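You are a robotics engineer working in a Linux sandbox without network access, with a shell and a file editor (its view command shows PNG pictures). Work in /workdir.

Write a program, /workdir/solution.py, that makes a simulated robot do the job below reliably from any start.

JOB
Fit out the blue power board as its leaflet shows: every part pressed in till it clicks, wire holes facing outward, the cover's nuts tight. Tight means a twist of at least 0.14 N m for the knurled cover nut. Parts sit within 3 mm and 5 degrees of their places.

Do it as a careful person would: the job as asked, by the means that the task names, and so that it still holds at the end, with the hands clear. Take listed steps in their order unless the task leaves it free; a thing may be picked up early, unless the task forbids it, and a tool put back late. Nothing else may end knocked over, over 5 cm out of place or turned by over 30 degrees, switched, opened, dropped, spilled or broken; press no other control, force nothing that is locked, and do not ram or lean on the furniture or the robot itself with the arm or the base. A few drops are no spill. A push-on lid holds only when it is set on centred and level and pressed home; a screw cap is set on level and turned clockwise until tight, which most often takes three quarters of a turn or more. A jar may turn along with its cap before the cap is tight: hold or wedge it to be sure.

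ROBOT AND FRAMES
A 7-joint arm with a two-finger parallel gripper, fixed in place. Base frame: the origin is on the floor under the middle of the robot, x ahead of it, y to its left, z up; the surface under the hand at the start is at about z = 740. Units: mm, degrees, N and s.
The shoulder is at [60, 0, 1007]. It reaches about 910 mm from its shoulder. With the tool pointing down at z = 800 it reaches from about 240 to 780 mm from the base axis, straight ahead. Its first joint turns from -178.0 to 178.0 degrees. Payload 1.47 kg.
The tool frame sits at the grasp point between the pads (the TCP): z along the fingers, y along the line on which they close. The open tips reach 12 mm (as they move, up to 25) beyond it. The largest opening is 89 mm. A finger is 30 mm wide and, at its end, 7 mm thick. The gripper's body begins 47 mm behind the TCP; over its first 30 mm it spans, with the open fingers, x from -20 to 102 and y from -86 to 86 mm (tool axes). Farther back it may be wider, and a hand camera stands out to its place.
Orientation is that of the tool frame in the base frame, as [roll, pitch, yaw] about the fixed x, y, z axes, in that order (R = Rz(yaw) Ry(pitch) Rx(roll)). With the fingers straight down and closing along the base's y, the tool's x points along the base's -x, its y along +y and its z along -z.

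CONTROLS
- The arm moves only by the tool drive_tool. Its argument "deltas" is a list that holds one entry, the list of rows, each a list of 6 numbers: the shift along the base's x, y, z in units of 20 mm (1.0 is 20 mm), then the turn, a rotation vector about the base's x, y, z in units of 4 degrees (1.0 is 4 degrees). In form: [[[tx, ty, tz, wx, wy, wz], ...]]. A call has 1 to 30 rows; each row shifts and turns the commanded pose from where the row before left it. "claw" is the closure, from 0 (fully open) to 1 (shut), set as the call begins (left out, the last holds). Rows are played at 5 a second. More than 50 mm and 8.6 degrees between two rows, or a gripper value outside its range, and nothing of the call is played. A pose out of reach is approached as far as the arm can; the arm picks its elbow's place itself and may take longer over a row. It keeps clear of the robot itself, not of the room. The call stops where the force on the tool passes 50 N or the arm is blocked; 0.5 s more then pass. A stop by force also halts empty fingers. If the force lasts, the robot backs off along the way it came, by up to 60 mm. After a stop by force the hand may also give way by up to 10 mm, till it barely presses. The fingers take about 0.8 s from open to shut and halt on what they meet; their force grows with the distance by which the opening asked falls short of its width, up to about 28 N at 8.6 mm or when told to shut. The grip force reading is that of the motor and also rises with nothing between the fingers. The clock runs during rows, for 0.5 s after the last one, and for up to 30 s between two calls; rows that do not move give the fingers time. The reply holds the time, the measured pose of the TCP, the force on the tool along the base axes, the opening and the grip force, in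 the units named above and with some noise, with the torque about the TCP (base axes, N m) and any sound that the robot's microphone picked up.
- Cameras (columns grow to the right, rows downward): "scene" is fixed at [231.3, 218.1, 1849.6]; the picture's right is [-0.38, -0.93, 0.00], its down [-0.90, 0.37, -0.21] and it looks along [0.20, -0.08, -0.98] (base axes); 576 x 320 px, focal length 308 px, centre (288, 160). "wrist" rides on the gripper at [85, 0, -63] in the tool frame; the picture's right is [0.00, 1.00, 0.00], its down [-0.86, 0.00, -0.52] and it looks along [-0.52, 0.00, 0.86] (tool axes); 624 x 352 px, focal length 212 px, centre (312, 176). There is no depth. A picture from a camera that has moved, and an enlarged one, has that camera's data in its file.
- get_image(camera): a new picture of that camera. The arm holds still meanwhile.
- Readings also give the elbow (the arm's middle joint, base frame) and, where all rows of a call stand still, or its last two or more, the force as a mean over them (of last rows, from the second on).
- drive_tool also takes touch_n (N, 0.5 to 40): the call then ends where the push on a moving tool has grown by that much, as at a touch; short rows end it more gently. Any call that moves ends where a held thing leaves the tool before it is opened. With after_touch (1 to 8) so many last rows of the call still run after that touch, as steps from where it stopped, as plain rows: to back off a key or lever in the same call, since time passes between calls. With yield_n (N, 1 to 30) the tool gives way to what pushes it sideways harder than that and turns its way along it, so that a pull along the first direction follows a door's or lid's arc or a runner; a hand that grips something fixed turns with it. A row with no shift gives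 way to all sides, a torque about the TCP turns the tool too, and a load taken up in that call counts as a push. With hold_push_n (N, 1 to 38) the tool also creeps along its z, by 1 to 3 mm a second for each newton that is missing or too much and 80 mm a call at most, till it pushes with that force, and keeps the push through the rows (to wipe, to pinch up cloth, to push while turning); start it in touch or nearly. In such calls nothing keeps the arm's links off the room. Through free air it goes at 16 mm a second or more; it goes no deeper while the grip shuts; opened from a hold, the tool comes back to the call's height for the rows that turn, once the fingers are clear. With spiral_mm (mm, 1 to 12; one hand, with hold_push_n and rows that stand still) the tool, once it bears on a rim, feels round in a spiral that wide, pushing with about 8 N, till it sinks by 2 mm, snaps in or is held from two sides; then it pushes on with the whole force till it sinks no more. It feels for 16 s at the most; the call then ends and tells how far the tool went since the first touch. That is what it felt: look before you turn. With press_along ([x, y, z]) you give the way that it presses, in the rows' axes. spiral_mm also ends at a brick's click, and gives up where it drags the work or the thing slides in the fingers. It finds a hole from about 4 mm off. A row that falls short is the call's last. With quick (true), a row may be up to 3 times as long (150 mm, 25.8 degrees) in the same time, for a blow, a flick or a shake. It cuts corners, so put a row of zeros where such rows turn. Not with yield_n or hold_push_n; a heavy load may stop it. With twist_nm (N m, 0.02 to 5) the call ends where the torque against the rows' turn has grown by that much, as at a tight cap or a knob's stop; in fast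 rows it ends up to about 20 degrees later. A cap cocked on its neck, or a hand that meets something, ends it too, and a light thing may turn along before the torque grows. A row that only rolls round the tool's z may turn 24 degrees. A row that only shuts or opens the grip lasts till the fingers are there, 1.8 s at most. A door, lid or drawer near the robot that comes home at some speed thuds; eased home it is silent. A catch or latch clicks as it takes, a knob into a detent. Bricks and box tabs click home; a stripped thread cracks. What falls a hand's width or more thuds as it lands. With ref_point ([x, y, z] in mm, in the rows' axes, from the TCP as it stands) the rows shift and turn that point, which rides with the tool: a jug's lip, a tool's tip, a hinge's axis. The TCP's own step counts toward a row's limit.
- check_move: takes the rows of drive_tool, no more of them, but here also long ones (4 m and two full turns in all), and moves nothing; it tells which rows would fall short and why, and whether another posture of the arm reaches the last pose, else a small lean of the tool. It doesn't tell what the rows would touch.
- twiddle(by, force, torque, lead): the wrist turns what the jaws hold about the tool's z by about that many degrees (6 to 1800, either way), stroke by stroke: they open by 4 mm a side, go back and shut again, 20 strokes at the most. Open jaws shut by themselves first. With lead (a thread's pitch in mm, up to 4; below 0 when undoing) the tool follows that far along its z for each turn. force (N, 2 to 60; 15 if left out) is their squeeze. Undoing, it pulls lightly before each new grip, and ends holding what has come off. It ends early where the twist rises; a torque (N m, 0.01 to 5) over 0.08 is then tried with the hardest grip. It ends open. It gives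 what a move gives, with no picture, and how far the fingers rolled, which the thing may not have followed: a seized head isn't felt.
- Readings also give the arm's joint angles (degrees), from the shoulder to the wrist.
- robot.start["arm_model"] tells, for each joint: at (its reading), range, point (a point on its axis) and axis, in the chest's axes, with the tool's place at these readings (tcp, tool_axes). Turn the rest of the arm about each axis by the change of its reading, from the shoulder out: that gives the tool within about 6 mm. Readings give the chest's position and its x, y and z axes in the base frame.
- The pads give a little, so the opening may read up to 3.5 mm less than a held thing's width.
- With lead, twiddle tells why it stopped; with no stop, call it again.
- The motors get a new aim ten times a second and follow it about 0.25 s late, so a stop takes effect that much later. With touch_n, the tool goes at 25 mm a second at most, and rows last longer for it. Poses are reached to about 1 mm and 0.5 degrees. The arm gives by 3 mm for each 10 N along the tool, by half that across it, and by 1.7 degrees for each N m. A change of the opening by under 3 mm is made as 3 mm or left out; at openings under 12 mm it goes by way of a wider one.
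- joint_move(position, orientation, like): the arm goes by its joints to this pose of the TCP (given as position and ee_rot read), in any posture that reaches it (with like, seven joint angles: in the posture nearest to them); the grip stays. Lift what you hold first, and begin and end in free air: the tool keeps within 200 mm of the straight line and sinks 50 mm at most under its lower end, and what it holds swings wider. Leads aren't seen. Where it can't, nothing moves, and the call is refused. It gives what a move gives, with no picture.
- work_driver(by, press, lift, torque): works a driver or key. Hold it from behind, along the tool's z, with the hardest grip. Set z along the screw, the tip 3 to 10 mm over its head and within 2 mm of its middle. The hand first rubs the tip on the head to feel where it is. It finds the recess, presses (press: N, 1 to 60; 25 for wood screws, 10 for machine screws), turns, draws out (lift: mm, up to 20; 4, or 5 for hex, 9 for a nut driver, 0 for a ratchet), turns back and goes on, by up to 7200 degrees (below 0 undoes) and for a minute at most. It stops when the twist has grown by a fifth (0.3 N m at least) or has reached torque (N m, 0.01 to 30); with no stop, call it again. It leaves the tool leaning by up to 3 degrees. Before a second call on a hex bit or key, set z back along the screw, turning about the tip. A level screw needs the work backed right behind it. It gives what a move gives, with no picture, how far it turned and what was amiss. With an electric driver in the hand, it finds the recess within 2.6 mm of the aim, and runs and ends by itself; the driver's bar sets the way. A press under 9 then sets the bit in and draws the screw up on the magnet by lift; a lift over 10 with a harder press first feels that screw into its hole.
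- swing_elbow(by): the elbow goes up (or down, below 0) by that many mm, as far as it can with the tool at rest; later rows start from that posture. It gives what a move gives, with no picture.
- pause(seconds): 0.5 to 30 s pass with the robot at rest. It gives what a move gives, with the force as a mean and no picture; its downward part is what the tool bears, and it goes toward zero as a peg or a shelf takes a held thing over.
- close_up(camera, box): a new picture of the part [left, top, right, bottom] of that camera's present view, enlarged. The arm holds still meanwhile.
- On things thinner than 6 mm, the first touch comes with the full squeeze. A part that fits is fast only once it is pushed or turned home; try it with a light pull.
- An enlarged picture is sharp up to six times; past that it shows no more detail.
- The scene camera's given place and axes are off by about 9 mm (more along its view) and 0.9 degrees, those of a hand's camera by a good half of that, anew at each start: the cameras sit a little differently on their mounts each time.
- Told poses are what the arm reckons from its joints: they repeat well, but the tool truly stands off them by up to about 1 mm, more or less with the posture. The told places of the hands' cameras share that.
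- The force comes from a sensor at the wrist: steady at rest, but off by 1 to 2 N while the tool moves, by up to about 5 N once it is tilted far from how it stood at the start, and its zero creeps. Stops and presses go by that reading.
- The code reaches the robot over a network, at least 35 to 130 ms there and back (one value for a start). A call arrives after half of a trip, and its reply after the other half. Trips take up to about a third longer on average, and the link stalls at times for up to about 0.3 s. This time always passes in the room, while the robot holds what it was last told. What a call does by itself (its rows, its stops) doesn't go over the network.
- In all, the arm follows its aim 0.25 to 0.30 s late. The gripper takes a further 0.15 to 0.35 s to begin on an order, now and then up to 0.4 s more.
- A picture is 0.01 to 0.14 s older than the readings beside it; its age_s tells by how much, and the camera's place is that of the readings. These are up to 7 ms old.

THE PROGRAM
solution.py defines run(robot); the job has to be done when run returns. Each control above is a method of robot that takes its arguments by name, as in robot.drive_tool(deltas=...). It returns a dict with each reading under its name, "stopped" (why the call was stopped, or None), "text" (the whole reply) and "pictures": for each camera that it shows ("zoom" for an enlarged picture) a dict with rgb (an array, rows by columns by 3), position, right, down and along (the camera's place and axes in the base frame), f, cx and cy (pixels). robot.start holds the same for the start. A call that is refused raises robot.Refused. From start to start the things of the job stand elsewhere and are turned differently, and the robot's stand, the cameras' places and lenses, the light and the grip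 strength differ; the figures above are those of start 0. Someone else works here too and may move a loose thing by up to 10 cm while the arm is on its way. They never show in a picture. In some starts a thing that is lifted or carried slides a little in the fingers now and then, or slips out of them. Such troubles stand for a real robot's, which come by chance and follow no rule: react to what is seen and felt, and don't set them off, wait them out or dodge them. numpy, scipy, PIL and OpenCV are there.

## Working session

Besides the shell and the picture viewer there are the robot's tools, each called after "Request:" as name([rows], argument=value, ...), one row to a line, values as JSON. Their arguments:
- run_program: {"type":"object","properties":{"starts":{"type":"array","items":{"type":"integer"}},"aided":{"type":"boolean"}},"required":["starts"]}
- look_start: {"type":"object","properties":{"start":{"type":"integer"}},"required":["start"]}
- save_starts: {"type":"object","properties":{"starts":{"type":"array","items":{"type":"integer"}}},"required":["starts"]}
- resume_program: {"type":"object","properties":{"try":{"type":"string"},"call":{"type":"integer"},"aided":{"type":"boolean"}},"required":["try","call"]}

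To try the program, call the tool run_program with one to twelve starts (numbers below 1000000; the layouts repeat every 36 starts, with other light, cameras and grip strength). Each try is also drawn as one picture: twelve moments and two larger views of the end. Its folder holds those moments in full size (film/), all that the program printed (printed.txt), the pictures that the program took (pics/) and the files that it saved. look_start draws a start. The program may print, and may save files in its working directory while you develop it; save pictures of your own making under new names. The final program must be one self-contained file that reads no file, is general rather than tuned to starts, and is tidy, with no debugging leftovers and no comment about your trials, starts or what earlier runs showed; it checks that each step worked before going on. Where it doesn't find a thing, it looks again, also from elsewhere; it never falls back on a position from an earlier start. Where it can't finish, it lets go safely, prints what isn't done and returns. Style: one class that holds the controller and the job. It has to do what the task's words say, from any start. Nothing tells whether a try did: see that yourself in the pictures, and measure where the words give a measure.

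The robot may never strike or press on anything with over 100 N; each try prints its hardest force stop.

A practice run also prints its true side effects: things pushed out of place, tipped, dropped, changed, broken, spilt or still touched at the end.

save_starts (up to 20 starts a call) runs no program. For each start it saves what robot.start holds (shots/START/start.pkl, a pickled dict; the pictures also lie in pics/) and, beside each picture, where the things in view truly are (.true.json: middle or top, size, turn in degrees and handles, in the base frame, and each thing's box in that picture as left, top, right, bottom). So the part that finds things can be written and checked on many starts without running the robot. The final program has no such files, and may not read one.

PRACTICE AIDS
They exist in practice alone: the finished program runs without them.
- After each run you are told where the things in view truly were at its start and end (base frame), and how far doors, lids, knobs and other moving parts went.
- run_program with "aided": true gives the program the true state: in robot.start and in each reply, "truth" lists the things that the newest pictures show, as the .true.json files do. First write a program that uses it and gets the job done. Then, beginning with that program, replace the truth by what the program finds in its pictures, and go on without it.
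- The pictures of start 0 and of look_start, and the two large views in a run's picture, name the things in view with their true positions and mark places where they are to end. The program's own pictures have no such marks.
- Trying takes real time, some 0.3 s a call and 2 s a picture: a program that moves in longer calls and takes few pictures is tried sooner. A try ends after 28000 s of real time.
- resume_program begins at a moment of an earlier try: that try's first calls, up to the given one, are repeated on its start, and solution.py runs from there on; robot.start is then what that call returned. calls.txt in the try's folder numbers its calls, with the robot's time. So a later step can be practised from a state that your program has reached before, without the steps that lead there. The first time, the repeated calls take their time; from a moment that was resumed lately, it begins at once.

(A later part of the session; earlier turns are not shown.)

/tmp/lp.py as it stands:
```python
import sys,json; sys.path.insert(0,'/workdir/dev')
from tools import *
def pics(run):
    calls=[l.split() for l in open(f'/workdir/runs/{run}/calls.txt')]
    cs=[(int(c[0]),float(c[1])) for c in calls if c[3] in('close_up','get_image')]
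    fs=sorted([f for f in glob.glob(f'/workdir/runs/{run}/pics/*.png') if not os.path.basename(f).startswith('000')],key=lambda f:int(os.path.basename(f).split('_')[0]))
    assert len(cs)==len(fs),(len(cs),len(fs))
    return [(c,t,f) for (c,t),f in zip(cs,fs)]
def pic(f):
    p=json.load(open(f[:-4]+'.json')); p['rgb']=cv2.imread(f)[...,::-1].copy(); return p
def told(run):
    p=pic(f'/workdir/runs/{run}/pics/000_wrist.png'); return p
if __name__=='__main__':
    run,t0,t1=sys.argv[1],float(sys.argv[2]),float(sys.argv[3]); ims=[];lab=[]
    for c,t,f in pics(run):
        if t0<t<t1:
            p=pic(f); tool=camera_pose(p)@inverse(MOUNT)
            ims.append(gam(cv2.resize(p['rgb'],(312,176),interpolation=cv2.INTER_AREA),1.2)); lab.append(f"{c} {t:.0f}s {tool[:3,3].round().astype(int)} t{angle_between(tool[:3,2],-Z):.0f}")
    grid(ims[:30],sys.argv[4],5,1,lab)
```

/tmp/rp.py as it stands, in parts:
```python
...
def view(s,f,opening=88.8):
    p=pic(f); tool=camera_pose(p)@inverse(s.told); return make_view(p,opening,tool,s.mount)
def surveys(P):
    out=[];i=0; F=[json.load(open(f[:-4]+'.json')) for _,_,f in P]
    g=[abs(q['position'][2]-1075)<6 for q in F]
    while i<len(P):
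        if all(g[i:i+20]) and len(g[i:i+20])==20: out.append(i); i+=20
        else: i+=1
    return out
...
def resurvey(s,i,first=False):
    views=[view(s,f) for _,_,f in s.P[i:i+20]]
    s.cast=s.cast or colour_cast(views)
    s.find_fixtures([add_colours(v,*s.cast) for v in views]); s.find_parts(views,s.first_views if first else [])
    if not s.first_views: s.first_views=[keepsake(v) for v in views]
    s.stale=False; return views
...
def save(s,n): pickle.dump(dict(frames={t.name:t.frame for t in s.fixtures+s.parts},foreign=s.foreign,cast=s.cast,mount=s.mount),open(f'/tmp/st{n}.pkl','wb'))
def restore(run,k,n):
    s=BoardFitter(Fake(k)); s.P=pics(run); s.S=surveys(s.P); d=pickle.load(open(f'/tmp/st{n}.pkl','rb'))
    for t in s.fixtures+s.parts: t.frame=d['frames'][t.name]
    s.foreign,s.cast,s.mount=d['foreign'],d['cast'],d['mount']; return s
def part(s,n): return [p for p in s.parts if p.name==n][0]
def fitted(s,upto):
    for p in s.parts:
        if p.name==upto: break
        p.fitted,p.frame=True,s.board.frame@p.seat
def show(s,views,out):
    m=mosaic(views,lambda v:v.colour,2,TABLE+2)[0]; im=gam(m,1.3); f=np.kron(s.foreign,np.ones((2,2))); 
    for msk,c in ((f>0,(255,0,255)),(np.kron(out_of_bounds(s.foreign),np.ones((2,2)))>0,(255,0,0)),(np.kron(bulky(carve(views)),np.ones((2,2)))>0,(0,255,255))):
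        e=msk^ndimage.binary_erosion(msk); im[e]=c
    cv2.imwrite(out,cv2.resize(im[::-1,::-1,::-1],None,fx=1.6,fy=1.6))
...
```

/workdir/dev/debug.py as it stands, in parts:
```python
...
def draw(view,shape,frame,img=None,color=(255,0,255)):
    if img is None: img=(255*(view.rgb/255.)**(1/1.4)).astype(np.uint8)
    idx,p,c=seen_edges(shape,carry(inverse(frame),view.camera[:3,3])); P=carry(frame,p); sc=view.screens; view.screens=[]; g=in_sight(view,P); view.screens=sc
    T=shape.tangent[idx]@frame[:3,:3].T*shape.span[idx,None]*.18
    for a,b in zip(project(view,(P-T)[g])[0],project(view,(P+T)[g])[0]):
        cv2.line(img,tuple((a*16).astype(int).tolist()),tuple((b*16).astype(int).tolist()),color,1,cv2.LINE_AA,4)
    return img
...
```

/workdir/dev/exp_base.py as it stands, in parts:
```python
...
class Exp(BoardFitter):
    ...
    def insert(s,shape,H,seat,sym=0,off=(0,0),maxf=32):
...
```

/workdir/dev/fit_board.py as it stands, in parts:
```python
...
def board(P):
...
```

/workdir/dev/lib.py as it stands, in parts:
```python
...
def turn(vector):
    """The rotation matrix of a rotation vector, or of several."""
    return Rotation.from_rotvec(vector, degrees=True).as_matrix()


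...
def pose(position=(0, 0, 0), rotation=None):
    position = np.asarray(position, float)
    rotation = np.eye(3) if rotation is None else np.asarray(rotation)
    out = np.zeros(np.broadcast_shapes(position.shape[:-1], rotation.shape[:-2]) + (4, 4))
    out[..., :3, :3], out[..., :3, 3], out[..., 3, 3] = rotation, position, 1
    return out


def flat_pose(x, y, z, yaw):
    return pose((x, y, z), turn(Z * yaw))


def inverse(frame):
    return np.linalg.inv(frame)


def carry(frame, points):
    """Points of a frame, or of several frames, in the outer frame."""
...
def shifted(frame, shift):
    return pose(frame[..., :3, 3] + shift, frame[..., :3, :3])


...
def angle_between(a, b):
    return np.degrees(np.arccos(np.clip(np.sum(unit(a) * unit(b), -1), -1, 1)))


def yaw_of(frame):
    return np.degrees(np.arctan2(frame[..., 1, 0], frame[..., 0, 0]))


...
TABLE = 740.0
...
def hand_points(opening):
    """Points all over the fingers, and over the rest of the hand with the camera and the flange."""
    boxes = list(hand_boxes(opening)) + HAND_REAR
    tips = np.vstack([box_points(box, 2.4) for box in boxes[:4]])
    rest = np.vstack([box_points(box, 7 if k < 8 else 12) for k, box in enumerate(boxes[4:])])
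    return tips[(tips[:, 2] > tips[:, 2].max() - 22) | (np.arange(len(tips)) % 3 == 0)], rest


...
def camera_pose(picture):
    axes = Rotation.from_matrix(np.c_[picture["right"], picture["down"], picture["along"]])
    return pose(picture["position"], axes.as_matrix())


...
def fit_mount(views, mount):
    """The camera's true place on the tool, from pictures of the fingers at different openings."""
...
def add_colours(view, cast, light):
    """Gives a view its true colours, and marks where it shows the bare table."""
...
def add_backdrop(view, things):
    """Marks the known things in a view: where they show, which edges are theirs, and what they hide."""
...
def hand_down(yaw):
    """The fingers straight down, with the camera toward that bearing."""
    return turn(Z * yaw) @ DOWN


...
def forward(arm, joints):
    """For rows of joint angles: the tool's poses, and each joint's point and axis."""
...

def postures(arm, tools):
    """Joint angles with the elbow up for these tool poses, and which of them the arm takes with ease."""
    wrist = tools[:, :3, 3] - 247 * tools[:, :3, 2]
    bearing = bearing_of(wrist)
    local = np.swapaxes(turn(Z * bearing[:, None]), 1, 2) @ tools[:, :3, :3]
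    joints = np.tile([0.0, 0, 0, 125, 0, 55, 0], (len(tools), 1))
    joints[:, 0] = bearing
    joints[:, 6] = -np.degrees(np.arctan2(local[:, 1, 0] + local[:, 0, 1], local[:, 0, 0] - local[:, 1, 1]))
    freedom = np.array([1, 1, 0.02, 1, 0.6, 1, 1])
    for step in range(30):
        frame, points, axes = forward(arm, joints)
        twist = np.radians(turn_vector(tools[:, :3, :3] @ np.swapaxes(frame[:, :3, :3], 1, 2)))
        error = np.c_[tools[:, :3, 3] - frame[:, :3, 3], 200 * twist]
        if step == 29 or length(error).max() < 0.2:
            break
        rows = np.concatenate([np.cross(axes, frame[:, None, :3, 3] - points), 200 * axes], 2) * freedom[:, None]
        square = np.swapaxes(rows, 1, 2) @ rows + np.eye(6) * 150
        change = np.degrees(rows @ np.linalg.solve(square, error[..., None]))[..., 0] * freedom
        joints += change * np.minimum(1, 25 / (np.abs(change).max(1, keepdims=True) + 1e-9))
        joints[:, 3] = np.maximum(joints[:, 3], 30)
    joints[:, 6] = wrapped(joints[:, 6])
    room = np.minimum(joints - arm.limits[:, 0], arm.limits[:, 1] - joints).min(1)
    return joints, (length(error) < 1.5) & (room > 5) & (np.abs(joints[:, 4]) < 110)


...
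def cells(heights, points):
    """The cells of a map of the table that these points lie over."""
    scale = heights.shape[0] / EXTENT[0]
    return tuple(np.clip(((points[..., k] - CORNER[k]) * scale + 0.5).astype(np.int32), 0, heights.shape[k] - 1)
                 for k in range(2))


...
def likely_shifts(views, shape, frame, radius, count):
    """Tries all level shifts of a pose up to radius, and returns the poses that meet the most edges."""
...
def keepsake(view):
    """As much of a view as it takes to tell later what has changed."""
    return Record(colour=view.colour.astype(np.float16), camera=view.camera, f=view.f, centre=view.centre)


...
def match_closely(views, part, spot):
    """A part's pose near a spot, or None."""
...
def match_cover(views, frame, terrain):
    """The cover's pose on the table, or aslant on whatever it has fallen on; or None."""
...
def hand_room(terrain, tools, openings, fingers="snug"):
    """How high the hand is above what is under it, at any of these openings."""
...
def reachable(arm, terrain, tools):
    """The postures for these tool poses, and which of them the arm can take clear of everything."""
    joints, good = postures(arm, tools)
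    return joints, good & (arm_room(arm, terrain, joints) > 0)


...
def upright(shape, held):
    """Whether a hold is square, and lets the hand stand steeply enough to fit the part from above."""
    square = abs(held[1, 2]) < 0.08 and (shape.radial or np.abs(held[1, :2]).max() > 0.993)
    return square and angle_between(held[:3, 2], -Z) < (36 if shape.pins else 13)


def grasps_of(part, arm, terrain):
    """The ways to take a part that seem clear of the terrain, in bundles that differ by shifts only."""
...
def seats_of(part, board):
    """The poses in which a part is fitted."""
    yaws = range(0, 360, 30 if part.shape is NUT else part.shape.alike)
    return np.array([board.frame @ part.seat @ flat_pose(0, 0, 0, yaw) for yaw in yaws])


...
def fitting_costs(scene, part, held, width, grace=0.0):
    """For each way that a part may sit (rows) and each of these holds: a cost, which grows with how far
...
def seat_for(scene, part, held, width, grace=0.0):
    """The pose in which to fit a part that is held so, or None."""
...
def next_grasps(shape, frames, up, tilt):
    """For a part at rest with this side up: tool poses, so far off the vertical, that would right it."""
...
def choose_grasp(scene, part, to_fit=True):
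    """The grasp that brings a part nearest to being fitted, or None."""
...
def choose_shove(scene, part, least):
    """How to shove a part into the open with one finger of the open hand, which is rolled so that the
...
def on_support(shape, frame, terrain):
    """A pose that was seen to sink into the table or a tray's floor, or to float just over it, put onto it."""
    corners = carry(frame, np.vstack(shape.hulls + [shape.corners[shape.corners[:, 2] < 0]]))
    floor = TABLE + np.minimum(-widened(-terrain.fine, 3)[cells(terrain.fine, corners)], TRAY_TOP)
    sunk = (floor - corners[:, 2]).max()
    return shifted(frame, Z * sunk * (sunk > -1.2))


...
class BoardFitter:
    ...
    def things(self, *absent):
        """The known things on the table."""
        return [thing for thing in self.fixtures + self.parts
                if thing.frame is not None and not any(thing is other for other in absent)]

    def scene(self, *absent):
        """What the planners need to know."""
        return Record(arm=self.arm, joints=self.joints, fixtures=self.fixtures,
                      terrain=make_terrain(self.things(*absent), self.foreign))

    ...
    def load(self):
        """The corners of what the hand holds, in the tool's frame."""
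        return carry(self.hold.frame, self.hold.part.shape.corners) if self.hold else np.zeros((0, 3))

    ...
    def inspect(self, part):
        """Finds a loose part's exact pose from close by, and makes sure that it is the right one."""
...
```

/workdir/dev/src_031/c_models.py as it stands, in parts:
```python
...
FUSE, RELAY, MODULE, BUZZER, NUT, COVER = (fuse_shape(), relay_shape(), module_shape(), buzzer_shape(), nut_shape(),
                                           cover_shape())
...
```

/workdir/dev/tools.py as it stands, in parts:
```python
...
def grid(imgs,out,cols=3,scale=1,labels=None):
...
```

```bash
cd /workdir/dev; sed -i 's/-1075)<6/-1075)<16/' /tmp/rp.py; export OMP_NUM_THREADS=1 OPENBLAS_NUM_THREADS=1; (python3 /tmp/rp.py 182;  ) > /tmp/o1 2>&1 & (python3 /tmp/rp.py 189) > /tmp/o2 2>&1; wait; cat /tmp/o1 /tmp/o2
cat > /tmp/l1.py <<'E'
import sys; sys.path.insert(0,'/tmp')
from rp import *
def insp(s,p,calls,guess):
    V=[add_backdrop(add_colours(view(s,f),*s.cast),s.things(p)) for c,t,f in s.P if c in calls]
    p.frame=pose(guess); f=match_closely(V,p,np.array(guess,float)); p.frame=on_support(p.shape,f.frame,s.scene(p).terrain); print(p.name,carry(p.frame,p.shape.middle),'up',p.frame[2,:3],'z axis',p.frame[:3,2],f.share,f.score); return V
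def tell(g): print('  grasp',g and ('FSLK'[g.purpose],round(g.cost,1),'risk',round(g.risk,1),'tilt',round(angle_between(g.tool[:3,2],-Z)),'w',round(g.width,1),g.tool[:3,2],'held tilt',angle_between(g.held[:3,2],-Z)))
if __name__=='__main__':
  s=restore('031_start188',188,188); fitted(s,'blue fuse'); p=part(s,'blue fuse'); insp(s,p,(713,715,718),(358,-494,744)); g=choose_grasp(s.scene(p),p); tell(g); save(s,'188b')
  T=s.scene(p).terrain
  for tilt in (60,67):
    a=next_grasps(p.shape,p.frame[None],X,tilt)[0]; print(a[:,:3,3],a[:,:3,2],reachable(s.arm,T,a),hand_room(T,a,(30,),'roomy'))
  s=restore('031_start198',198,198); fitted(s,'5 pole terminal'); p=part(s,'5 pole terminal'); insp(s,p,(2065,2069,2071),(340,-335,748)); g=choose_grasp(s.scene(p),p); tell(g); save(s,'198b')
E
python3 /tmp/l1.py
```

```text
182 surveys [(3, 14.4), (161, 1714.1), (181, 1744.6), (201, 1805.3), (221, 1869.7), (241, 1930.9), (269, 2047.5), (289, 2080.0), (309, 2140.1)] q 0.9108953417155844
purple fuse [415 -48 744]; orange fuse [ 736 -170  741]; brown fuse [ 305 -167  742]; red fuse [ 523 -282  748]; blue fuse [ 664 -156  740]; yellow fuse [312 -97 743]; cover [679  12 748]; left nut [ 771 -288  746]; right nut [ 418 -157  747]; black relay [ 726 -443  754]; grey relay [667 142 760]; yellow relay [490 280 759]; teal relay [684 207 756]; buzzer [391 161 749]; module [724 277 754]; 6 pole terminal [ 704 -153  748]; 2 pole terminal [ 680 -269  753]; 4 pole terminal [ 561 -364  747]; 3 pole terminal [732 -59 746]; 5 pole terminal [ 344 -347  747]
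189 surveys [(3, 13.7), (133, 1103.8), (157, 1166.6)] q 0.4602727365687117
purple fuse [414 -52 744]; orange fuse [395  94 744]; brown fuse [ 341 -175  744]; red fuse [ 733 -285  749]; blue fuse [ 766 -274  745]; yellow fuse [428 136 744]; cover [667  81 748]; left nut [666 -52 746]; right nut [ 475 -126  754]; black relay [325 120 757]; grey relay [556 409 753]; yellow relay [724 335 753]; teal relay [600 294 760]; buzzer [424 243 751]; module [392 339 756]; 6 pole terminal [ 740 -173  745]; 2 pole terminal [ 591 -318  747]; 4 pole terminal [ 650 -289  752]; 3 pole terminal [741 -72 746]; 5 pole terminal [407 -98 750]
blue fuse [ 360.21 -491.63  742.65] up [1.   0.01 0.02] z axis [-1.    0.    0.02] 0.738820325866669 89.43622787253064
  grasp ('L', np.float64(11.4), 'risk', np.float64(2.4), 'tilt', 0, 'w', np.float64(19.0), array([-0., -0., -1.]), 'held tilt', np.float64(88.68750225965294))
[[ 343.11 -491.6   767.1 ]] [[ 0.87 -0.   -0.5 ]] (array([[ -77.35,   38.32,    0.02,  112.12,   84.6 ,   58.01, -145.43]]), array([ True])) [1.11]
[[ 340.03 -491.59  765.22]] [[ 0.92 -0.   -0.39]] (array([[ -80.17,   41.66,    0.02,  111.02,   87.62,   65.13, -150.11]]), array([ True])) [-10.7]
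5 pole terminal [ 347.72 -316.25  747.55] up [-0. -1. -0.] z axis [ 0.87  0.5  -0.  ] 0.6578575015939695 285.2191854597362
  grasp ('L', np.float64(10.0), 'risk', np.float64(1.0), 'tilt', 0, 'w', np.float64(29.2), array([-0., -0., -1.]), 'held tilt', np.float64(90.20429708152456))
```

View /tmp/m182.png

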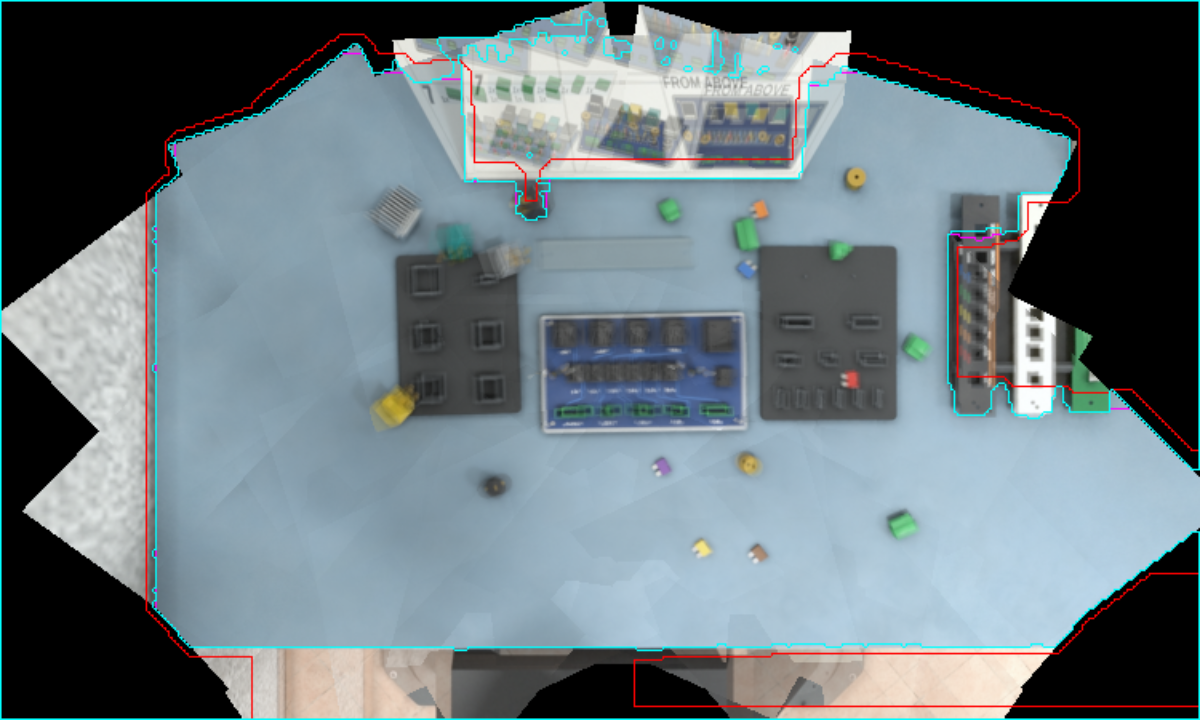

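```bash
cd /workdir/dev; cat > /tmp/l2.py <<'E'
import sys; sys.path.insert(0,'/tmp')
from l1 import *
for k,name in ((188,'blue fuse'),(198,'5 pole terminal')):
  s=restore(f'031_start{k}',k,f'{k}b'); fitted(s,name); p=part(s,name); sc=s.scene(p); print(name,p.frame[:3,2],s.arm.limits.tolist())
  for b in grasps_of(p,sc.arm,sc.terrain):
    held=inverse(b.tools)@b.squared; t=angle_between(held[0,:3,2],-Z)
    if t<45 and b.costs.min()<9:
        c=fitting_costs(sc,p,held,b.width); print('  heldtilt %.0f tooltilt %.0f'%(t,angle_between(b.tools[0,:3,2],-Z)),'camera up',b.tools[0,2,0].round(2),'risk',b.costs.min().round(1),'fit',c.min().round(1),upright(p.shape,held[0]),b.fingers)
  if k==198:
    for c,t,f in s.P:
        if c in (2077,2089,2093): T=camera_pose(pic(f))@inverse(s.told); print(c,T[:3,3],T[:3,2],T[:3,0])
E
python3 /tmp/l2.py; grep -n "def terminal" -A22 src/c_models.py; grep -n "HAND_REAR\|def hand_boxes\|def hand_points" -A9 src/*.py | sed -n 1,50p
```

```text
blue fuse [-1.    0.    0.02] [[-175.0, 175.0], [-116.0, 118.0], [-175.0, 175.0], [-3.0, 181.0], [-175.0, 175.0], [-95.0, 178.0], [-175.0, 175.0]]
  heldtilt 22 tooltilt 67 camera up 0.92 risk 4.6 fit inf True roomy
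  heldtilt 22 tooltilt 67 camera up 0.92 risk 5.4 fit inf True snug
  heldtilt 22 tooltilt 67 camera up 0.92 risk 6.6 fit inf True snug
  heldtilt 29 tooltilt 60 camera up 0.87 risk 5.3 fit inf True roomy
  heldtilt 29 tooltilt 60 camera up 0.87 risk 6.1 fit inf True snug
  heldtilt 29 tooltilt 60 camera up 0.87 risk 7.3 fit inf True snug
  heldtilt 36 tooltilt 52 camera up 0.79 risk 5.5 fit inf False roomy
  heldtilt 36 tooltilt 52 camera up 0.79 risk 6.3 fit inf False snug
  heldtilt 36 tooltilt 52 camera up 0.79 risk 7.5 fit inf False snug
  heldtilt 44 tooltilt 45 camera up 0.71 risk 5.9 fit inf False roomy
  heldtilt 44 tooltilt 45 camera up 0.71 risk 6.7 fit inf False snug
  heldtilt 44 tooltilt 45 camera up 0.71 risk 7.9 fit inf False snug
  heldtilt 25 tooltilt 64 camera up 0.9 risk 4.6 fit inf True roomy
  heldtilt 25 tooltilt 64 camera up 0.9 risk 5.4 fit inf True snug
  heldtilt 25 tooltilt 64 camera up 0.9 risk 6.6 fit inf True snug
  heldtilt 29 tooltilt 60 camera up 0.87 risk 8.9 fit inf True roomy
5 pole terminal [ 0.87  0.5  -0.  ] [[-175.0, 175.0], [-116.0, 118.0], [-175.0, 175.0], [-3.0, 181.0], [-175.0, 175.0], [-95.0, 178.0], [-175.0, 175.0]]
  heldtilt 23 tooltilt 67 camera up 0.92 risk 2.4 fit 1.7 True roomy
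  heldtilt 23 tooltilt 67 camera up 0.92 risk 3.2 fit 1.7 True snug
  heldtilt 23 tooltilt 67 camera up 0.92 risk 4.4 fit 1.7 True snug
  heldtilt 30 tooltilt 60 camera up 0.87 risk 2.0 fit 2.2 True roomy
  heldtilt 30 tooltilt 60 camera up 0.87 risk 2.8 fit 2.2 True snug
  heldtilt 30 tooltilt 60 camera up 0.87 risk 4.0 fit 2.2 True snug
  heldtilt 38 tooltilt 52 camera up 0.79 risk 1.9 fit 2.7 False roomy
  heldtilt 38 tooltilt 52 camera up 0.79 risk 2.7 fit 2.7 False snug
  heldtilt 38 tooltilt 52 camera up 0.79 risk 3.9 fit 2.7 False snug
  heldtilt 26 tooltilt 64 camera up 0.9 risk 2.2 fit 1.9 True roomy
  heldtilt 26 tooltilt 64 camera up 0.9 risk 3.0 fit 1.9 True snug
  heldtilt 26 tooltilt 64 camera up 0.9 risk 4.2 fit 1.9 True snug
  heldtilt 30 tooltilt 60 camera up 0.87 risk 6.0 fit 2.2 True roomy
  heldtilt 30 tooltilt 60 camera up 0.87 risk 6.8 fit 2.2 True snug
  heldtilt 30 tooltilt 60 camera up 0.87 risk 8.0 fit 2.2 True snug
  heldtilt 38 tooltilt 52 camera up 0.79 risk 5.9 fit 2.7 False roomy
  heldtilt 38 tooltilt 52 camera up 0.79 risk 6.7 fit 2.7 False snug
  heldtilt 38 tooltilt 52 camera up 0.79 risk 7.9 fit 2.7 False snug
  heldtilt 26 tooltilt 64 camera up 0.9 risk 7.8 fit 1.9 True roomy
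  heldtilt 26 tooltilt 64 camera up 0.9 risk 8.6 fit 1.9 True snug
  heldtilt 23 tooltilt 67 camera up 0.92 risk 6.4 fit 1.7 True roomy
  heldtilt 23 tooltilt 67 camera up 0.92 risk 7.2 fit 1.7 True snug
  heldtilt 23 tooltilt 67 camera up 0.92 risk 8.4 fit 1.7 True snug
  heldtilt 30 tooltilt 60 camera up 0.87 risk 6.0 fit 2.2 True roomy
  heldtilt 30 tooltilt 60 camera up 0.87 risk 6.8 fit 2.2 True snug
  heldtilt 30 tooltilt 60 camera up 0.87 risk 8.0 fit 2.2 True snug
  heldtilt 38 tooltilt 52 camera up 0.79 risk 5.9 fit 2.7 False roomy
  heldtilt 38 tooltilt 52 camera up 0.79 risk 6.7 fit 2.7 False snug
  heldtilt 38 tooltilt 52 camera up 0.79 risk 7.9 fit 2.7 False snug
  heldtilt 26 tooltilt 64 camera up 0.9 risk 6.2 fit 1.9 True roomy
  heldtilt 26 tooltilt 64 camera up 0.9 risk 7.0 fit 1.9 True snug
  heldtilt 26 tooltilt 64 camera up 0.9 risk 8.2 fit 1.9 True snug
2077 [ 332.23 -326.31  806.03] [ 0.78  0.45 -0.44] [0.38 0.22 0.9 ]
2089 [ 332.16 -325.54  810.82] [ 0.77  0.46 -0.44] [0.38 0.23 0.9 ]
2093 [ 331.92 -325.72  788.77] [ 0.77  0.45 -0.45] [0.39 0.22 0.89]
95:def terminal_shape(poles):
96-    long = 3.8 + 5.08 * poles
97-    solids = [(block(0, 0, 0, 14, long, 15), dict(fillet=0.7)), (block(0, 2, -6.6, 0, long - 1.8, 7.1), {})]
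98-    signs = (-1, -1), (1, -1), (1, 1), (-1, 1)
99-    tip = outline([(a * (long / 2 - 1.9), 2 + b * 2.55, -7.9) for a, b in signs], -Z, 1.5)
100-    holes = [outline([(x - 1.5, -7.5, 4), (x + 1.5, -7.5, 4), (x + 1.5, -7.5, 8.6), (x - 1.5, -7.5, 8.6)], -Y, 1.5)
101-             for x in 5.08 * (np.arange(poles) - (poles - 1) / 2)]
102-    return part_shape(solids, [tip] + holes, 1.5, [block(0, 2, -7.9, -6.6, long - 3.8, 5.1)], stands=False, caught=3.5,
103-                      hulls=[box_corners(solids[0][0]), box_corners(block(0, 2, -7.6, 0, long - 2, 6.9))])
104-
105-
106-def module_shape():
107-    fins = [(block(4.69 * k, 3.55, 10.2, 22.15, 1.5, 32.7), dict(floor=False)) for k in range(-4, 5)]
108-    pins = [cylinder_edges(x, y, -5.9, 0, 1, 1.5) for x, y in ((-12, 12), (-12, -12), (12, 5), (12, -5))]
109-    return part_shape([(block(0, 0, 0, 10.2, 40, 40), dict(fillet=0.85))] + fins, pins, 2.5,
110-                      [block(0, 0, -5.9, -5.5, 26, 26)], block(0, 0, 0, 22.15, 40, 40), caught=3.0)
111-
112-
113-def buzzer_shape():
114-    rows = [cylinder_edges(0, 0, 0, 15, 11.9, 2, 0.9), circle(0, 0, 15, 2, 1.5)]
115-    rows += [cylinder_edges(x, 0, -6, 0, 0.8, 1.5) for x in (-6, 6)]
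116-    return part_shape([], rows, 2, disc_blocks(0, 0, 0, 15, 11.9) + [block(0, 0, -6, -5.6, 13.6, 1.6)],
117-                      block(0, 0, 0, 15, 23.8, 23.8), drum(0, 15, 11.8), 180, radial=True, caught=3.0)
src/c_models.py:174:def hand_boxes(opening):
src/c_models.py-175-    half, tip = opening / 2, tip_of(opening)
src/c_models.py-176-    side = [(15.7, half, half + 7, tip - 40, tip), (10.5, half + 7, half + 13, tip - 40, tip - 10.5),
src/c_models.py-177-            (18, half + 2, half + 20, tip - 55, tip - 38), (18, min(half, 14), half + 36, -77, tip - 54)]
src/c_models.py-178-    boxes = [[(-x, min(s * a, s * b), z0), (x, max(s * a, s * b), z1)] for x, a, b, z0, z1 in side for s in (-1, 1)]
src/c_models.py-179-    return np.array(boxes + [[(-20, -52, -77), (20, 52, -50)]])
src/c_models.py-180-
src/c_models.py-181-
src/c_models.py:182:HAND_REAR = [[(45, -24, -105), (104, 24, -48)], [(-42, -52, -150), (38, 52, -77)], [(-54.5, -28, -135), (-42, 28, -78)],
src/c_models.py-183-             [(-46, -46, -250), (46, 46, -150)]]
src/c_models.py-184-
src/c_models.py-185-
src/c_models.py-186-@lru_cache(maxsize=256)
src/c_models.py:187:def hand_points(opening):
src/c_models.py-188-    """Points all over the fingers, and over the rest of the hand with the camera and the flange."""
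src/c_models.py:189:    boxes = list(hand_boxes(opening)) + HAND_REAR
src/c_models.py-190-    tips = np.vstack([box_points(box, 2.4) for box in boxes[:4]])
src/c_models.py-191-    rest = np.vstack([box_points(box, 7 if k < 8 else 12) for k, box in enumerate(boxes[4:])])
src/c_models.py-192-    return tips[(tips[:, 2] > tips[:, 2].max() - 22) | (np.arange(len(tips)) % 3 == 0)], rest
src/c_models.py-193-
src/c_models.py-194-
src/c_models.py-195-def finger_shape(opening):
src/c_models.py-196-    """Those edges of the fingers that stand out against what lies behind them."""
src/c_models.py-197-    half, tip, rows = opening / 2, tip_of(opening) - 0.5, []
src/c_models.py-198-    for s in (-1, 1):
--
src/h_plan.py:148:    return np.vstack([box_corners(box) for box in list(hand_boxes(opening)) + HAND_REAR])
src/h_plan.py-149-
src/h_plan.py-150-
src/h_plan.py-151-def resting_ways(shape, held, width):
src/h_plan.py-152-    """How a part can be put down from these holds, which differ by shifts only: the purpose, the side
src/h_plan.py-153-    that is then up, their costs, and from which of them the hand gets it near enough to the table."""
src/h_plan.py-154-    sides = [X, -X, unit(X - Z), unit(-X - Z)] if shape is FUSE else [X, -X, Y, -Y]
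src/h_plan.py-155-    if shape.radial:
src/h_plan.py-156-        sides = [unit(-held[0, 2, :3] * (1, 1, 0) + 1e-6 * X)]
src/h_plan.py-157-    corners = hand_corners(round(width))
```

```bash
cd /workdir/dev; cat > /tmp/l3.py <<'E'
import sys; sys.path.insert(0,'/tmp')
from l1 import *
k,name=188,'blue fuse'
s=restore(f'031_start{k}',k,f'{k}b'); fitted(s,name); p=part(s,name); sc=s.scene(p); T=sc.terrain
print('board',s.board.frame[:3,3],yaw_of(s.board.frame),[ (f.name,f.frame[:2,3]) for f in s.fixtures])
for b in grasps_of(p,sc.arm,sc.terrain):
    held=inverse(b.tools)@b.squared; t=angle_between(held[0,:3,2],-Z)
    if t<31 and b.fingers=='roomy' and b.costs.min()<6:
        tools=seats_of(p,s.board)[:,None]@inverse(held); short=-hand_room(T,tools,(b.width,b.width+5)); print(round(t),short.min(1),'caught',p.shape.caught,len(held))
        i,j=np.unravel_index(np.argmin(short),short.shape); tips,rest=hand_points(round(b.width))
        for pts,H in ((tips,T.snug),(rest,T.roomy)):
            Q=carry(tools[i,j],pts); c=Q[:,2]-TABLE-H[cells(H,Q)]; m=np.argmin(c); print('    ',c[m].round(1),Q[m],pts[m],H[cells(H,Q[m])],'foreign',s.foreign[cells(s.foreign,Q[m])])
k,name=198,'5 pole terminal'
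s=restore(f'031_start{k}',k,f'{k}b'); fitted(s,name); p=part(s,name); sc=s.scene(p); T=sc.terrain
for b in grasps_of(p,sc.arm,sc.terrain):
    held=inverse(b.tools)@b.squared; t=angle_between(held[0,:3,2],-Z)
    if t<31 and b.fingers=='roomy' and b.costs.min()<3:
        costs=fitting_costs(sc,p,held,b.width); tools=shifted(seats_of(p,s.board),Z*20)@inverse(held[0]); print(round(t),'seat reach',reachable(s.arm,T,tools))
        j=np.argmin(b.costs); path=shifted(b.tools[j],np.array([0,6,12,24,40])[:,None]*b.up); print('   ',hand_room(T,path,(b.opening,),b.fingers).min(),reachable(s.arm,T,path[::4]),seat_for(sc,p,held[j],b.width) is not None)
E
python3 /tmp/l3.py
```

```text
board [548.06 -10.9  740.5 ] -90.00606658123522 [('board', array([548.06, -10.9 ])), ('small tray', array([ 583.11, -255.75])), ('relay tray', array([573.19, 223.5 ]))]
22 [10.07 21.67] caught 4.6 5
     -10.1 [557.58 -48.07 747.96] [15.7 -9.5 25.1] 18.032513 foreign 0.0
     20.3 [577.68 -64.39 782.3 ] [ 18.  -29.5 -12.9] 22.012512 foreign 0.0
29 [ 5.83 17.43] caught 4.6 11
     -5.8 [557.59 -46.28 752.21] [15.7 -9.5 25.1] 18.040512 foreign 0.0
     22.3 [577.68 -66.66 784.31] [ 18.  -29.5 -12.9] 22.00153 foreign 0.0
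25 [ 9.84 21.43] caught 4.6 6
     -9.8 [559.91 -47.38 748.19] [ 15.7  -11.83  25.1 ] 18.030582 foreign 0.0
     19.6 [577.67 -65.48 781.64] [ 18.  -29.5 -12.9] 22.009768 foreign 0.0
23 seat reach (array([[  0.2 ,   0.8 ,   0.  , 158.35,   2.05,  -2.03, 178.08]]), array([False]))
    3.8597654227837666 (array([[-21.42,  45.36,  -0.01, 102.34, -45.99,  88.67, 155.32],
       [-21.16,  39.92,  -0.01, 104.17, -45.77,  91.3 , 152.83]]), array([ True,  True])) False
30 seat reach (array([[  -0.6 ,    2.93,   -0.  ,  162.96,   -1.16,  -15.77, -179.46]]), array([False]))
    3.977202010885435 (array([[-23.35,  39.98,  -0.01, 107.21, -44.52,  81.97, 153.98],
       [-23.05,  34.66,  -0.01, 108.51, -43.96,  84.98, 151.28]]), array([ True,  True])) False
26 seat reach (array([[  -0.89,    1.37,    0.01,  159.89,   -2.69,   -7.15, -178.18]]), array([False]))
    3.9095373342504445 (array([[-22.21,  43.02,  -0.01, 104.45, -45.36,  85.82, 154.8 ],
       [-21.92,  37.64,  -0.01, 106.04, -45.  ,  88.61, 152.22]]), array([ True,  True])) False
```

View /tmp/m188.png

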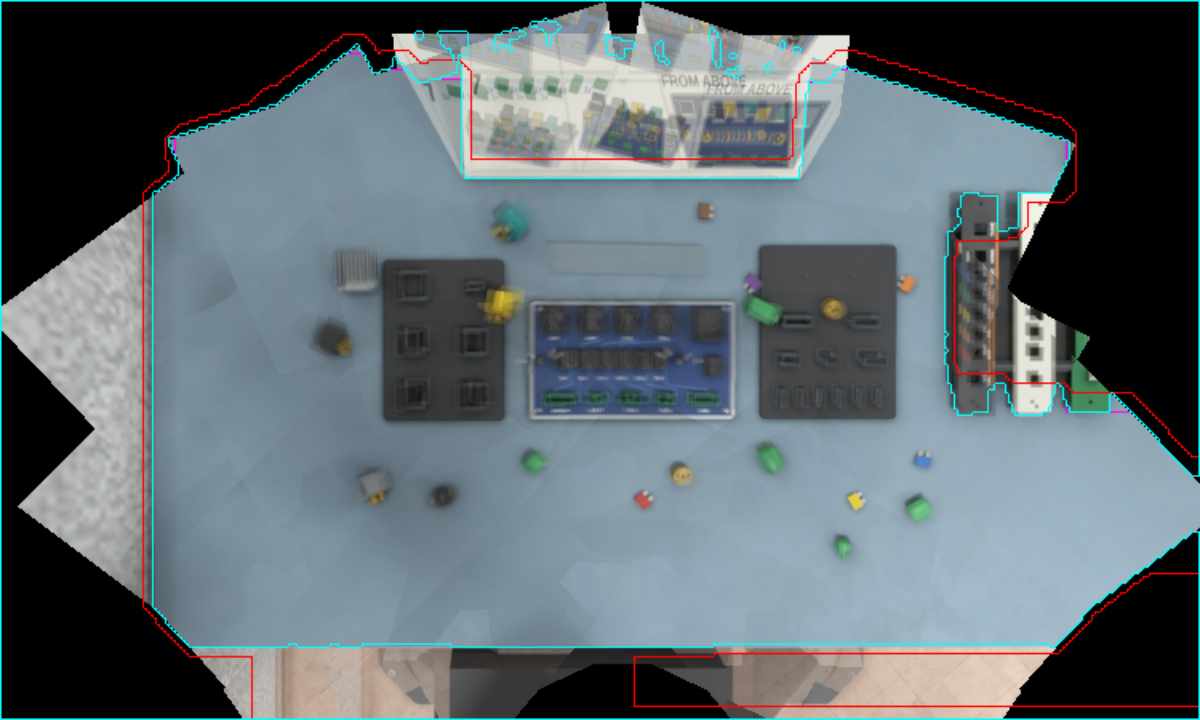

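```bash
cd /workdir/dev; cat > /tmp/l4.py <<'E'
import sys; sys.path.insert(0,'/tmp')
from l1 import *
s=restore('031_start189',189,189); fitted(s,'cover'); p=part(s,'cover')
s.first_views=[keepsake(add_colours(view(s,f),*s.cast)) for _,_,f in s.P[3:23]]
V=resurvey(s,133,True); print('first',p.frame[:2,3],yaw_of(p.frame)); V=resurvey(s,157,True); print('second',p.frame[:2,3],yaw_of(p.frame)); show(s,V,'/tmp/m189.png')
W=[add_backdrop(add_colours(view(s,f),*s.cast),s.things(p)) for _,_,f in s.P[177:180]]
m=match_cover(W,p.frame,s.scene(p).terrain); print(m.frame[:3,3],yaw_of(m.frame),angle_between(m.frame[:3,2],Z),m.share); p.frame=on_support(COVER,m.frame,s.scene(p).terrain); save(s,'189b')
grid([draw(v,COVER,p.frame) for v in W],'/tmp/a.png',3,.8)
sc=s.scene(p); print(len(list(grasps_of(p,sc.arm,sc.terrain)))); tell(choose_grasp(sc,p))
for x in (700,730,745,760,775): print(x,postures(s.arm,pose((x,116,770),hand_down(90))[None]),postures(s.arm,pose((x,116,830),hand_down(90))[None])[1])
print(s.foreign[160:176,cells(s.foreign,np.array([0,116,0.]))[1]])
t=time.time(); pl=choose_shove(sc,p,3); print(pl and (pl.tool[:3,3],pl.tool[:3,2],pl.way),time.time()-t)
pl=choose_shove(sc,p,-12); print(pl and (pl.tool[:3,3],pl.tool[:3,2],pl.way))
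E
python3 /tmp/l4.py; grep -n "def cover_shape" -A16 src/c_models.py; grep -n "def job_parts" -A28 src/c_models.py
```

```text
first [736. 117.] 92.0
second [736. 114.] 96.00000000000001
[736.13 114.91 740.03] 97.58745227810736 0.02186797708470177 0.1801318243334293
10
  grasp ('F', np.float64(9.2), 'risk', np.float64(6.7), 'tilt', 8, 'w', np.float64(34.0), array([ 0.02, -0.13, -0.99]), 'held tilt', np.float64(7.478185091043805))
700 (array([[ 10.24,  48.59,   0.  ,  78.51,  -0.  ,  52.89, -79.73]]), array([ True])) [ True]
730 (array([[  9.79,  55.58,   0.  ,  65.88,  -0.  ,  58.53, -80.18]]), array([ True])) [ True]
745 (array([[  9.58,  59.88,   0.  ,  58.04,  -0.  ,  62.06, -80.39]]), array([ True])) [ True]
760 (array([[  9.38,  65.44,   0.  ,  47.86,  -0.  ,  66.68, -80.6 ]]), array([ True])) [ True]
775 (array([[  9.19,  75.79,   0.  ,  30.  ,  -0.  ,  75.33, -80.79]]), array([False])) [False]
[ 0.   0.   0.   0.   0.   0.   0.   0.  16.5 25.  33.5 42.  50.5 59.  67.5 76. ]
(array([740.42,  52.57, 768.6 ]), array([-0.04,  0.17, -0.98]), array([-18.12,  67.61,   0.  ])) 6.672080039978027
(array([740.42,  52.57, 768.6 ]), array([-0.04,  0.17, -0.98]), array([-18.12,  67.61,   0.  ]))
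127:def cover_shape():
128-    rim = outline([(-97, -17, 15), (97, -17, 15), (97, 17, 15), (-97, 17, 15)], Z, 3, PIN)
129-    holes = [circle(x, 0, 15, 3, 1) for x in (-87, 87)]
130-    shape = part_shape([], [rim] + holes, 3, [block(0, 0, 0, 15, 194, 34)], block(0, 0, 0, 15, 194, 34), alike=180)
131-    shape.kind[:] = MARK
132-    return shape
133-
134-
135-BOARD = board_shape()
136-SMALL_TRAY = tray_shape((170, 216), [(-60 + 24 * k, -82, 13.6, 1.7, 15.8) for k in range(6)]
137-                        + [(x, y, POCKET_TOP, 2.7 + 5.08 * poles, 7.8) for poles, (x, y) in POCKETS.items()],
138-                        [(-30, 72), (30, 72)])
139-RELAY_TRAY = tray_shape((152, 200), [(x, y, 18, 22.6, 24.5) for x in (-38, 38) for y in (-70, -5)]
140-                        + [(-38, 62.5, 13.5, 28, 28), (38, 62.5, 13.5, 15.8, 3.6)])
141-FUSE, RELAY, MODULE, BUZZER, NUT, COVER = (fuse_shape(), relay_shape(), module_shape(), buzzer_shape(), nut_shape(),
142-                                           cover_shape())
143-TERMINALS = {poles: terminal_shape(poles) for poles in TERMINAL_SOCKETS}
146:def job_parts():
147-    """The leaflet's steps, each a list of parts with their seats on the board."""
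148-    def part(name, shape, colour, seat):
149-        return Record(name=name, shape=shape, colour=colour, seat=pose(seat), frame=None, fitted=False,
150-                      refuted=[], failed=[], aims=[], rounds=0, shoves=0, doubts=0)
151-
152-    fuses = zip(("purple", "orange", "brown", "red", "blue", "yellow"), FUSE_SEATS)
153-    relays = zip(("black", "grey", "yellow", "teal"), RELAY_SEATS)
154-    return [[part(f"{colour} fuse", FUSE, colour, seat) for colour, seat in fuses],
155-            [part("cover", COVER, None, (np.mean(STUDS), 0, COVER_REST))],
156-            [part(f"{side} nut", NUT, "brass", (x, 0, COVER_REST + 15)) for side, x in zip(("left", "right"), STUDS)],
157-            [part(f"{colour} relay", RELAY, colour, seat) for colour, seat in relays],
158-            [part("buzzer", BUZZER, "black", BUZZER_SEAT), part("module", MODULE, "grey", MODULE_SEAT)],
159-            [part(f"{poles} pole terminal", TERMINALS[poles], "green", socket - 2 * Y)
160-             for poles, socket in TERMINAL_SOCKETS.items()]]
161-
162-
163-# ---------------------------------------------------------------- the hand, in the tool's frame
164-
165-WIDEST = 88.8  # the jaws' largest opening
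166-
167-
168-def tip_of(opening):
169-    """How far the fingertips reach beyond the TCP; they move on an arc."""
170-    return np.sqrt(55 ** 2 - (opening / 2 - 9) ** 2) - 29.9
171-
172-
173-@lru_cache(maxsize=256)
174-def hand_boxes(opening):
```

View /tmp/a.png

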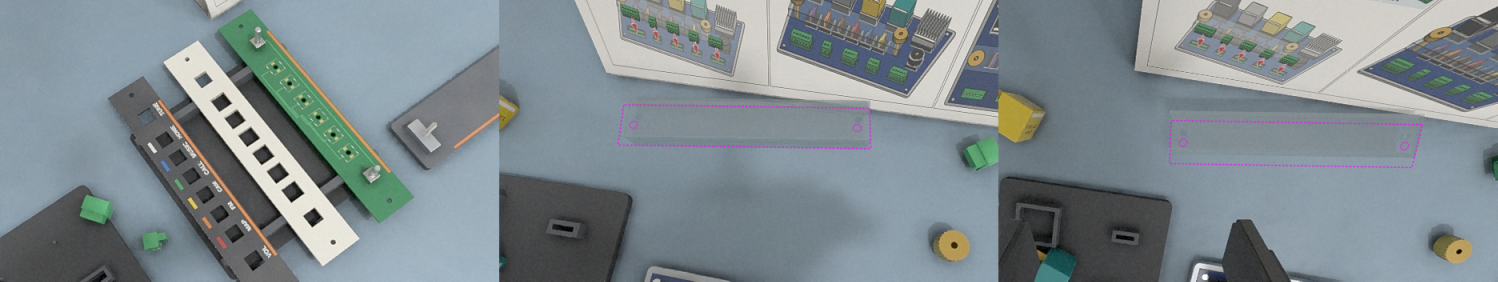

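```bash
cd /workdir/dev; cat > /tmp/l5.py <<'E'
import sys; sys.path.insert(0,'/tmp')
from l1 import *
s=restore('031_start189',189,189); print([(c,t,round(json.load(open(f[:-4]+'.json'))['f'])) for c,t,f in s.P[22:28]])
s.mount,q=fit_mount([view(s,s.P[i][2],o) for i,o in zip((23,24,25),(16,50,88.8))],s.told); print(q)
resurvey(s,3); fitted(s,'cover'); p=part(s,'cover')
V=resurvey(s,133,True); print('first',p.frame[:2,3],yaw_of(p.frame))
def cov(i):
    W=[add_backdrop(add_colours(view(s,f),*s.cast),s.things(p)) for _,_,f in s.P[i:i+3]]
    m=match_cover(W,p.frame,s.scene(p).terrain); print(i,m and (m.frame[:3,3],yaw_of(m.frame),angle_between(m.frame[:3,2],Z),m.share)); return W,m
W1,m1=cov(154)
V=resurvey(s,157,True); print('second',p.frame[:2,3],yaw_of(p.frame))
W,m=cov(178); p.frame=on_support(COVER,m.frame,s.scene(p).terrain); save(s,'189b')
grid([draw(v,COVER,p.frame) for v in W1+W],'/tmp/a.png',3,.8)
for f in (p.frame,flat_pose(745,116,TABLE,98)):
  p.frame=f; sc=s.scene(p); print(len(list(grasps_of(p,sc.arm,sc.terrain)))); tell(choose_grasp(sc,p))
for y in (20,116,210): print(s.foreign[160:176,cells(s.foreign,np.array([0,y,0.]))[1]])
E
python3 /tmp/l5.py
```

```text
[(48, 44.3, 424), (50, 45.7, 424), (53, 80.2, 739), (55, 82.4, 739), (57, 84.6, 466), (59, 87.8, 366)]
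0.07120074165323786
first [736. 123.] 94.0
154 None
second [739. 120.] 96.00000000000001
178 None
Traceback (most recent call last):
  File "/tmp/l5.py", line 12, in <module>
    W,m=cov(178); p.frame=on_support(COVER,m.frame,s.scene(p).terrain); save(s,'189b')
                                           ^^^^^^^
AttributeError: 'NoneType' object has no attribute 'frame'
```

View /tmp/a.png

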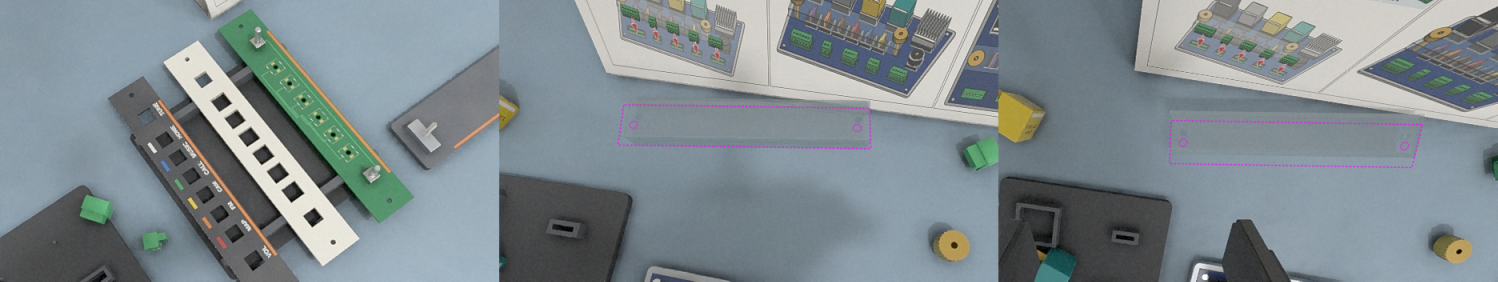

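```bash
cd /workdir/dev; sed -i 's/i+20/i+21/g; s/==20: out.append(i); i+=20/==21: out.append(i); i+=21/' /tmp/rp.py; cat > /tmp/l5.py <<'E'
import sys; sys.path.insert(0,'/tmp')
from l1 import *
s=restore('031_start189',189,'189b'); fitted(s,'cover'); p=part(s,'cover')
s.mount,q=fit_mount([view(s,s.P[i][2],o) for i,o in zip((24,25,26),(16,50,88.8))],s.told); print(q,s.S)
for i,g in ((154,(736,117,92)),(178,(736,114,96))):
    t=time.time(); p.frame=flat_pose(g[0],g[1],TABLE,g[2])
    W=[add_backdrop(add_colours(view(s,f),*s.cast),s.things(p)) for _,_,f in s.P[i:i+3]]
    m=match_cover(W,p.frame,s.scene(p).terrain); print(i,m and (m.frame[:3,3],yaw_of(m.frame),angle_between(m.frame[:3,2],Z),m.share),time.time()-t,flush=True)
    fs=likely_shifts(W,COVER,p.frame,14,4); print([f[:2,3] for f in fs])
p.frame=flat_pose(745,116,TABLE,98); sc=s.scene(p); print(len(list(grasps_of(p,sc.arm,sc.terrain)))); tell(choose_grasp(sc,p))
for y in (20,116,210): print(s.foreign[160:176,cells(s.foreign,np.array([0,y,0.]))[1]])
# elbow
s=restore('031_start198',198,'198b'); p=part(s,'5 pole terminal')
import lib,inspect
src=inspect.getsource(lib.postures).replace('def postures(arm, tools)','def post(arm, tools, sw)').replace('[0.0, 0, 0, 125','[0.0, 0, sw, 125').replace('joints[:, 0] = bearing','joints[:, 0] = bearing - sw'); exec(src)
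for tilt in (23,30):
  T=(s.board.frame@p.seat); tool=pose(T[:3,3]+Z*40,turn(Y*-tilt)@hand_down(180))
  for sw in (0,10,-10,25): print(tilt,sw,post(s.arm,tool[None],sw),forward(s.arm,post(s.arm,tool[None],sw)[0])[1][0,3])
E
timeout 100 python3 /tmp/l5.py; cat ed.py
```

```text
0.4518691843287294 [3, 133, 157]
154 None 0.4851202964782715
[array([750., 116.]), array([750., 123.]), array([750., 128.]), array([750., 109.])]
178 None 0.43755507469177246
[array([746., 116.]), array([747., 103.]), array([747., 109.]), array([745., 121.])]
0
  grasp None
[ 0.   0.   0.   0.   0.   0.   0.   0.  16.5 25.  33.5 42.  50.5 59.  67.5 76. ]
[ 0.   0.   0.   0.   0.   0.   0.   0.  16.5 25.  33.5 42.  50.5 59.  67.5 76. ]
[ 0.   0.   0.   0.   0.   0.   0.   0.  16.5 25.  33.5 42.  50.5 59.  67.5 76. ]
23 0 (array([[ -0.01,   6.36,   0.  , 154.42,   0.92,  -3.77, 179.09]]), array([False])) [ 144.69   -0.03 1292.55]
23 10 (array([[ -14.94,    6.68,    9.89,  153.57,  -21.68,   -3.14, -163.49]]), array([ True])) [ 144.96  -13.34 1292.16]
23 -10 (array([[ 15.42,   6.81,  -9.89, 153.15,  26.77,  -2.91, 158.89]]), array([ True])) [ 145.43   14.18 1291.97]
23 25 (array([[ -34.78,    8.59,   24.84,  150.13,  -51.68,   -0.82, -139.08]]), array([ True])) [ 147.29  -33.75 1289.76]
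30 0 (array([[  -0.35,    8.49,    0.  ,  158.52,   -0.44,  -17.  , -179.86]]), array([False])) [ 155.24   -0.59 1289.21]
30 10 (array([[ -8.71,   8.62,  10.  , 158.45,   6.33, -17.04, 174.23]]), array([False])) [ 155.38   -5.41 1289.11]
30 -10 (array([[   7.86,    8.63,   -9.99,  158.41,   -7.68,  -17.07, -173.65]]), array([False])) [ 155.5     3.96 1289.09]
30 25 (array([[-20.84,   9.4 ,  24.98, 157.93,  18.07, -17.36, 164.08]]), array([ True])) [ 156.56  -13.04 1288.46]
import glob
def sub(old,new,count=1):
    hits=[f for f in glob.glob('/workdir/dev/src/*.py')+['/workdir/dev/debug.py'] if old in open(f).read()]
    assert len(hits)==1 and (count==0 or open(hits[0]).read().count(old)==count),(old[:70],hits,[open(h).read().count(old) for h in hits])
    s=open(hits[0]).read(); open(hits[0],'w').write(s.replace(old,new))
def block(first,until,new):
    """replace from the text first up to (not including) the text until"""
    hits=[f for f in glob.glob('/workdir/dev/src/*.py')+['/workdir/dev/debug.py'] if first in open(f).read()]
    assert len(hits)==1,(first,hits); s=open(hits[0]).read(); assert s.count(first)==1,first
    a=s.index(first); b=len(s) if until is None else s.index(until,a+len(first)); open(hits[0],'w').write(s[:a]+new+s[b:])
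```

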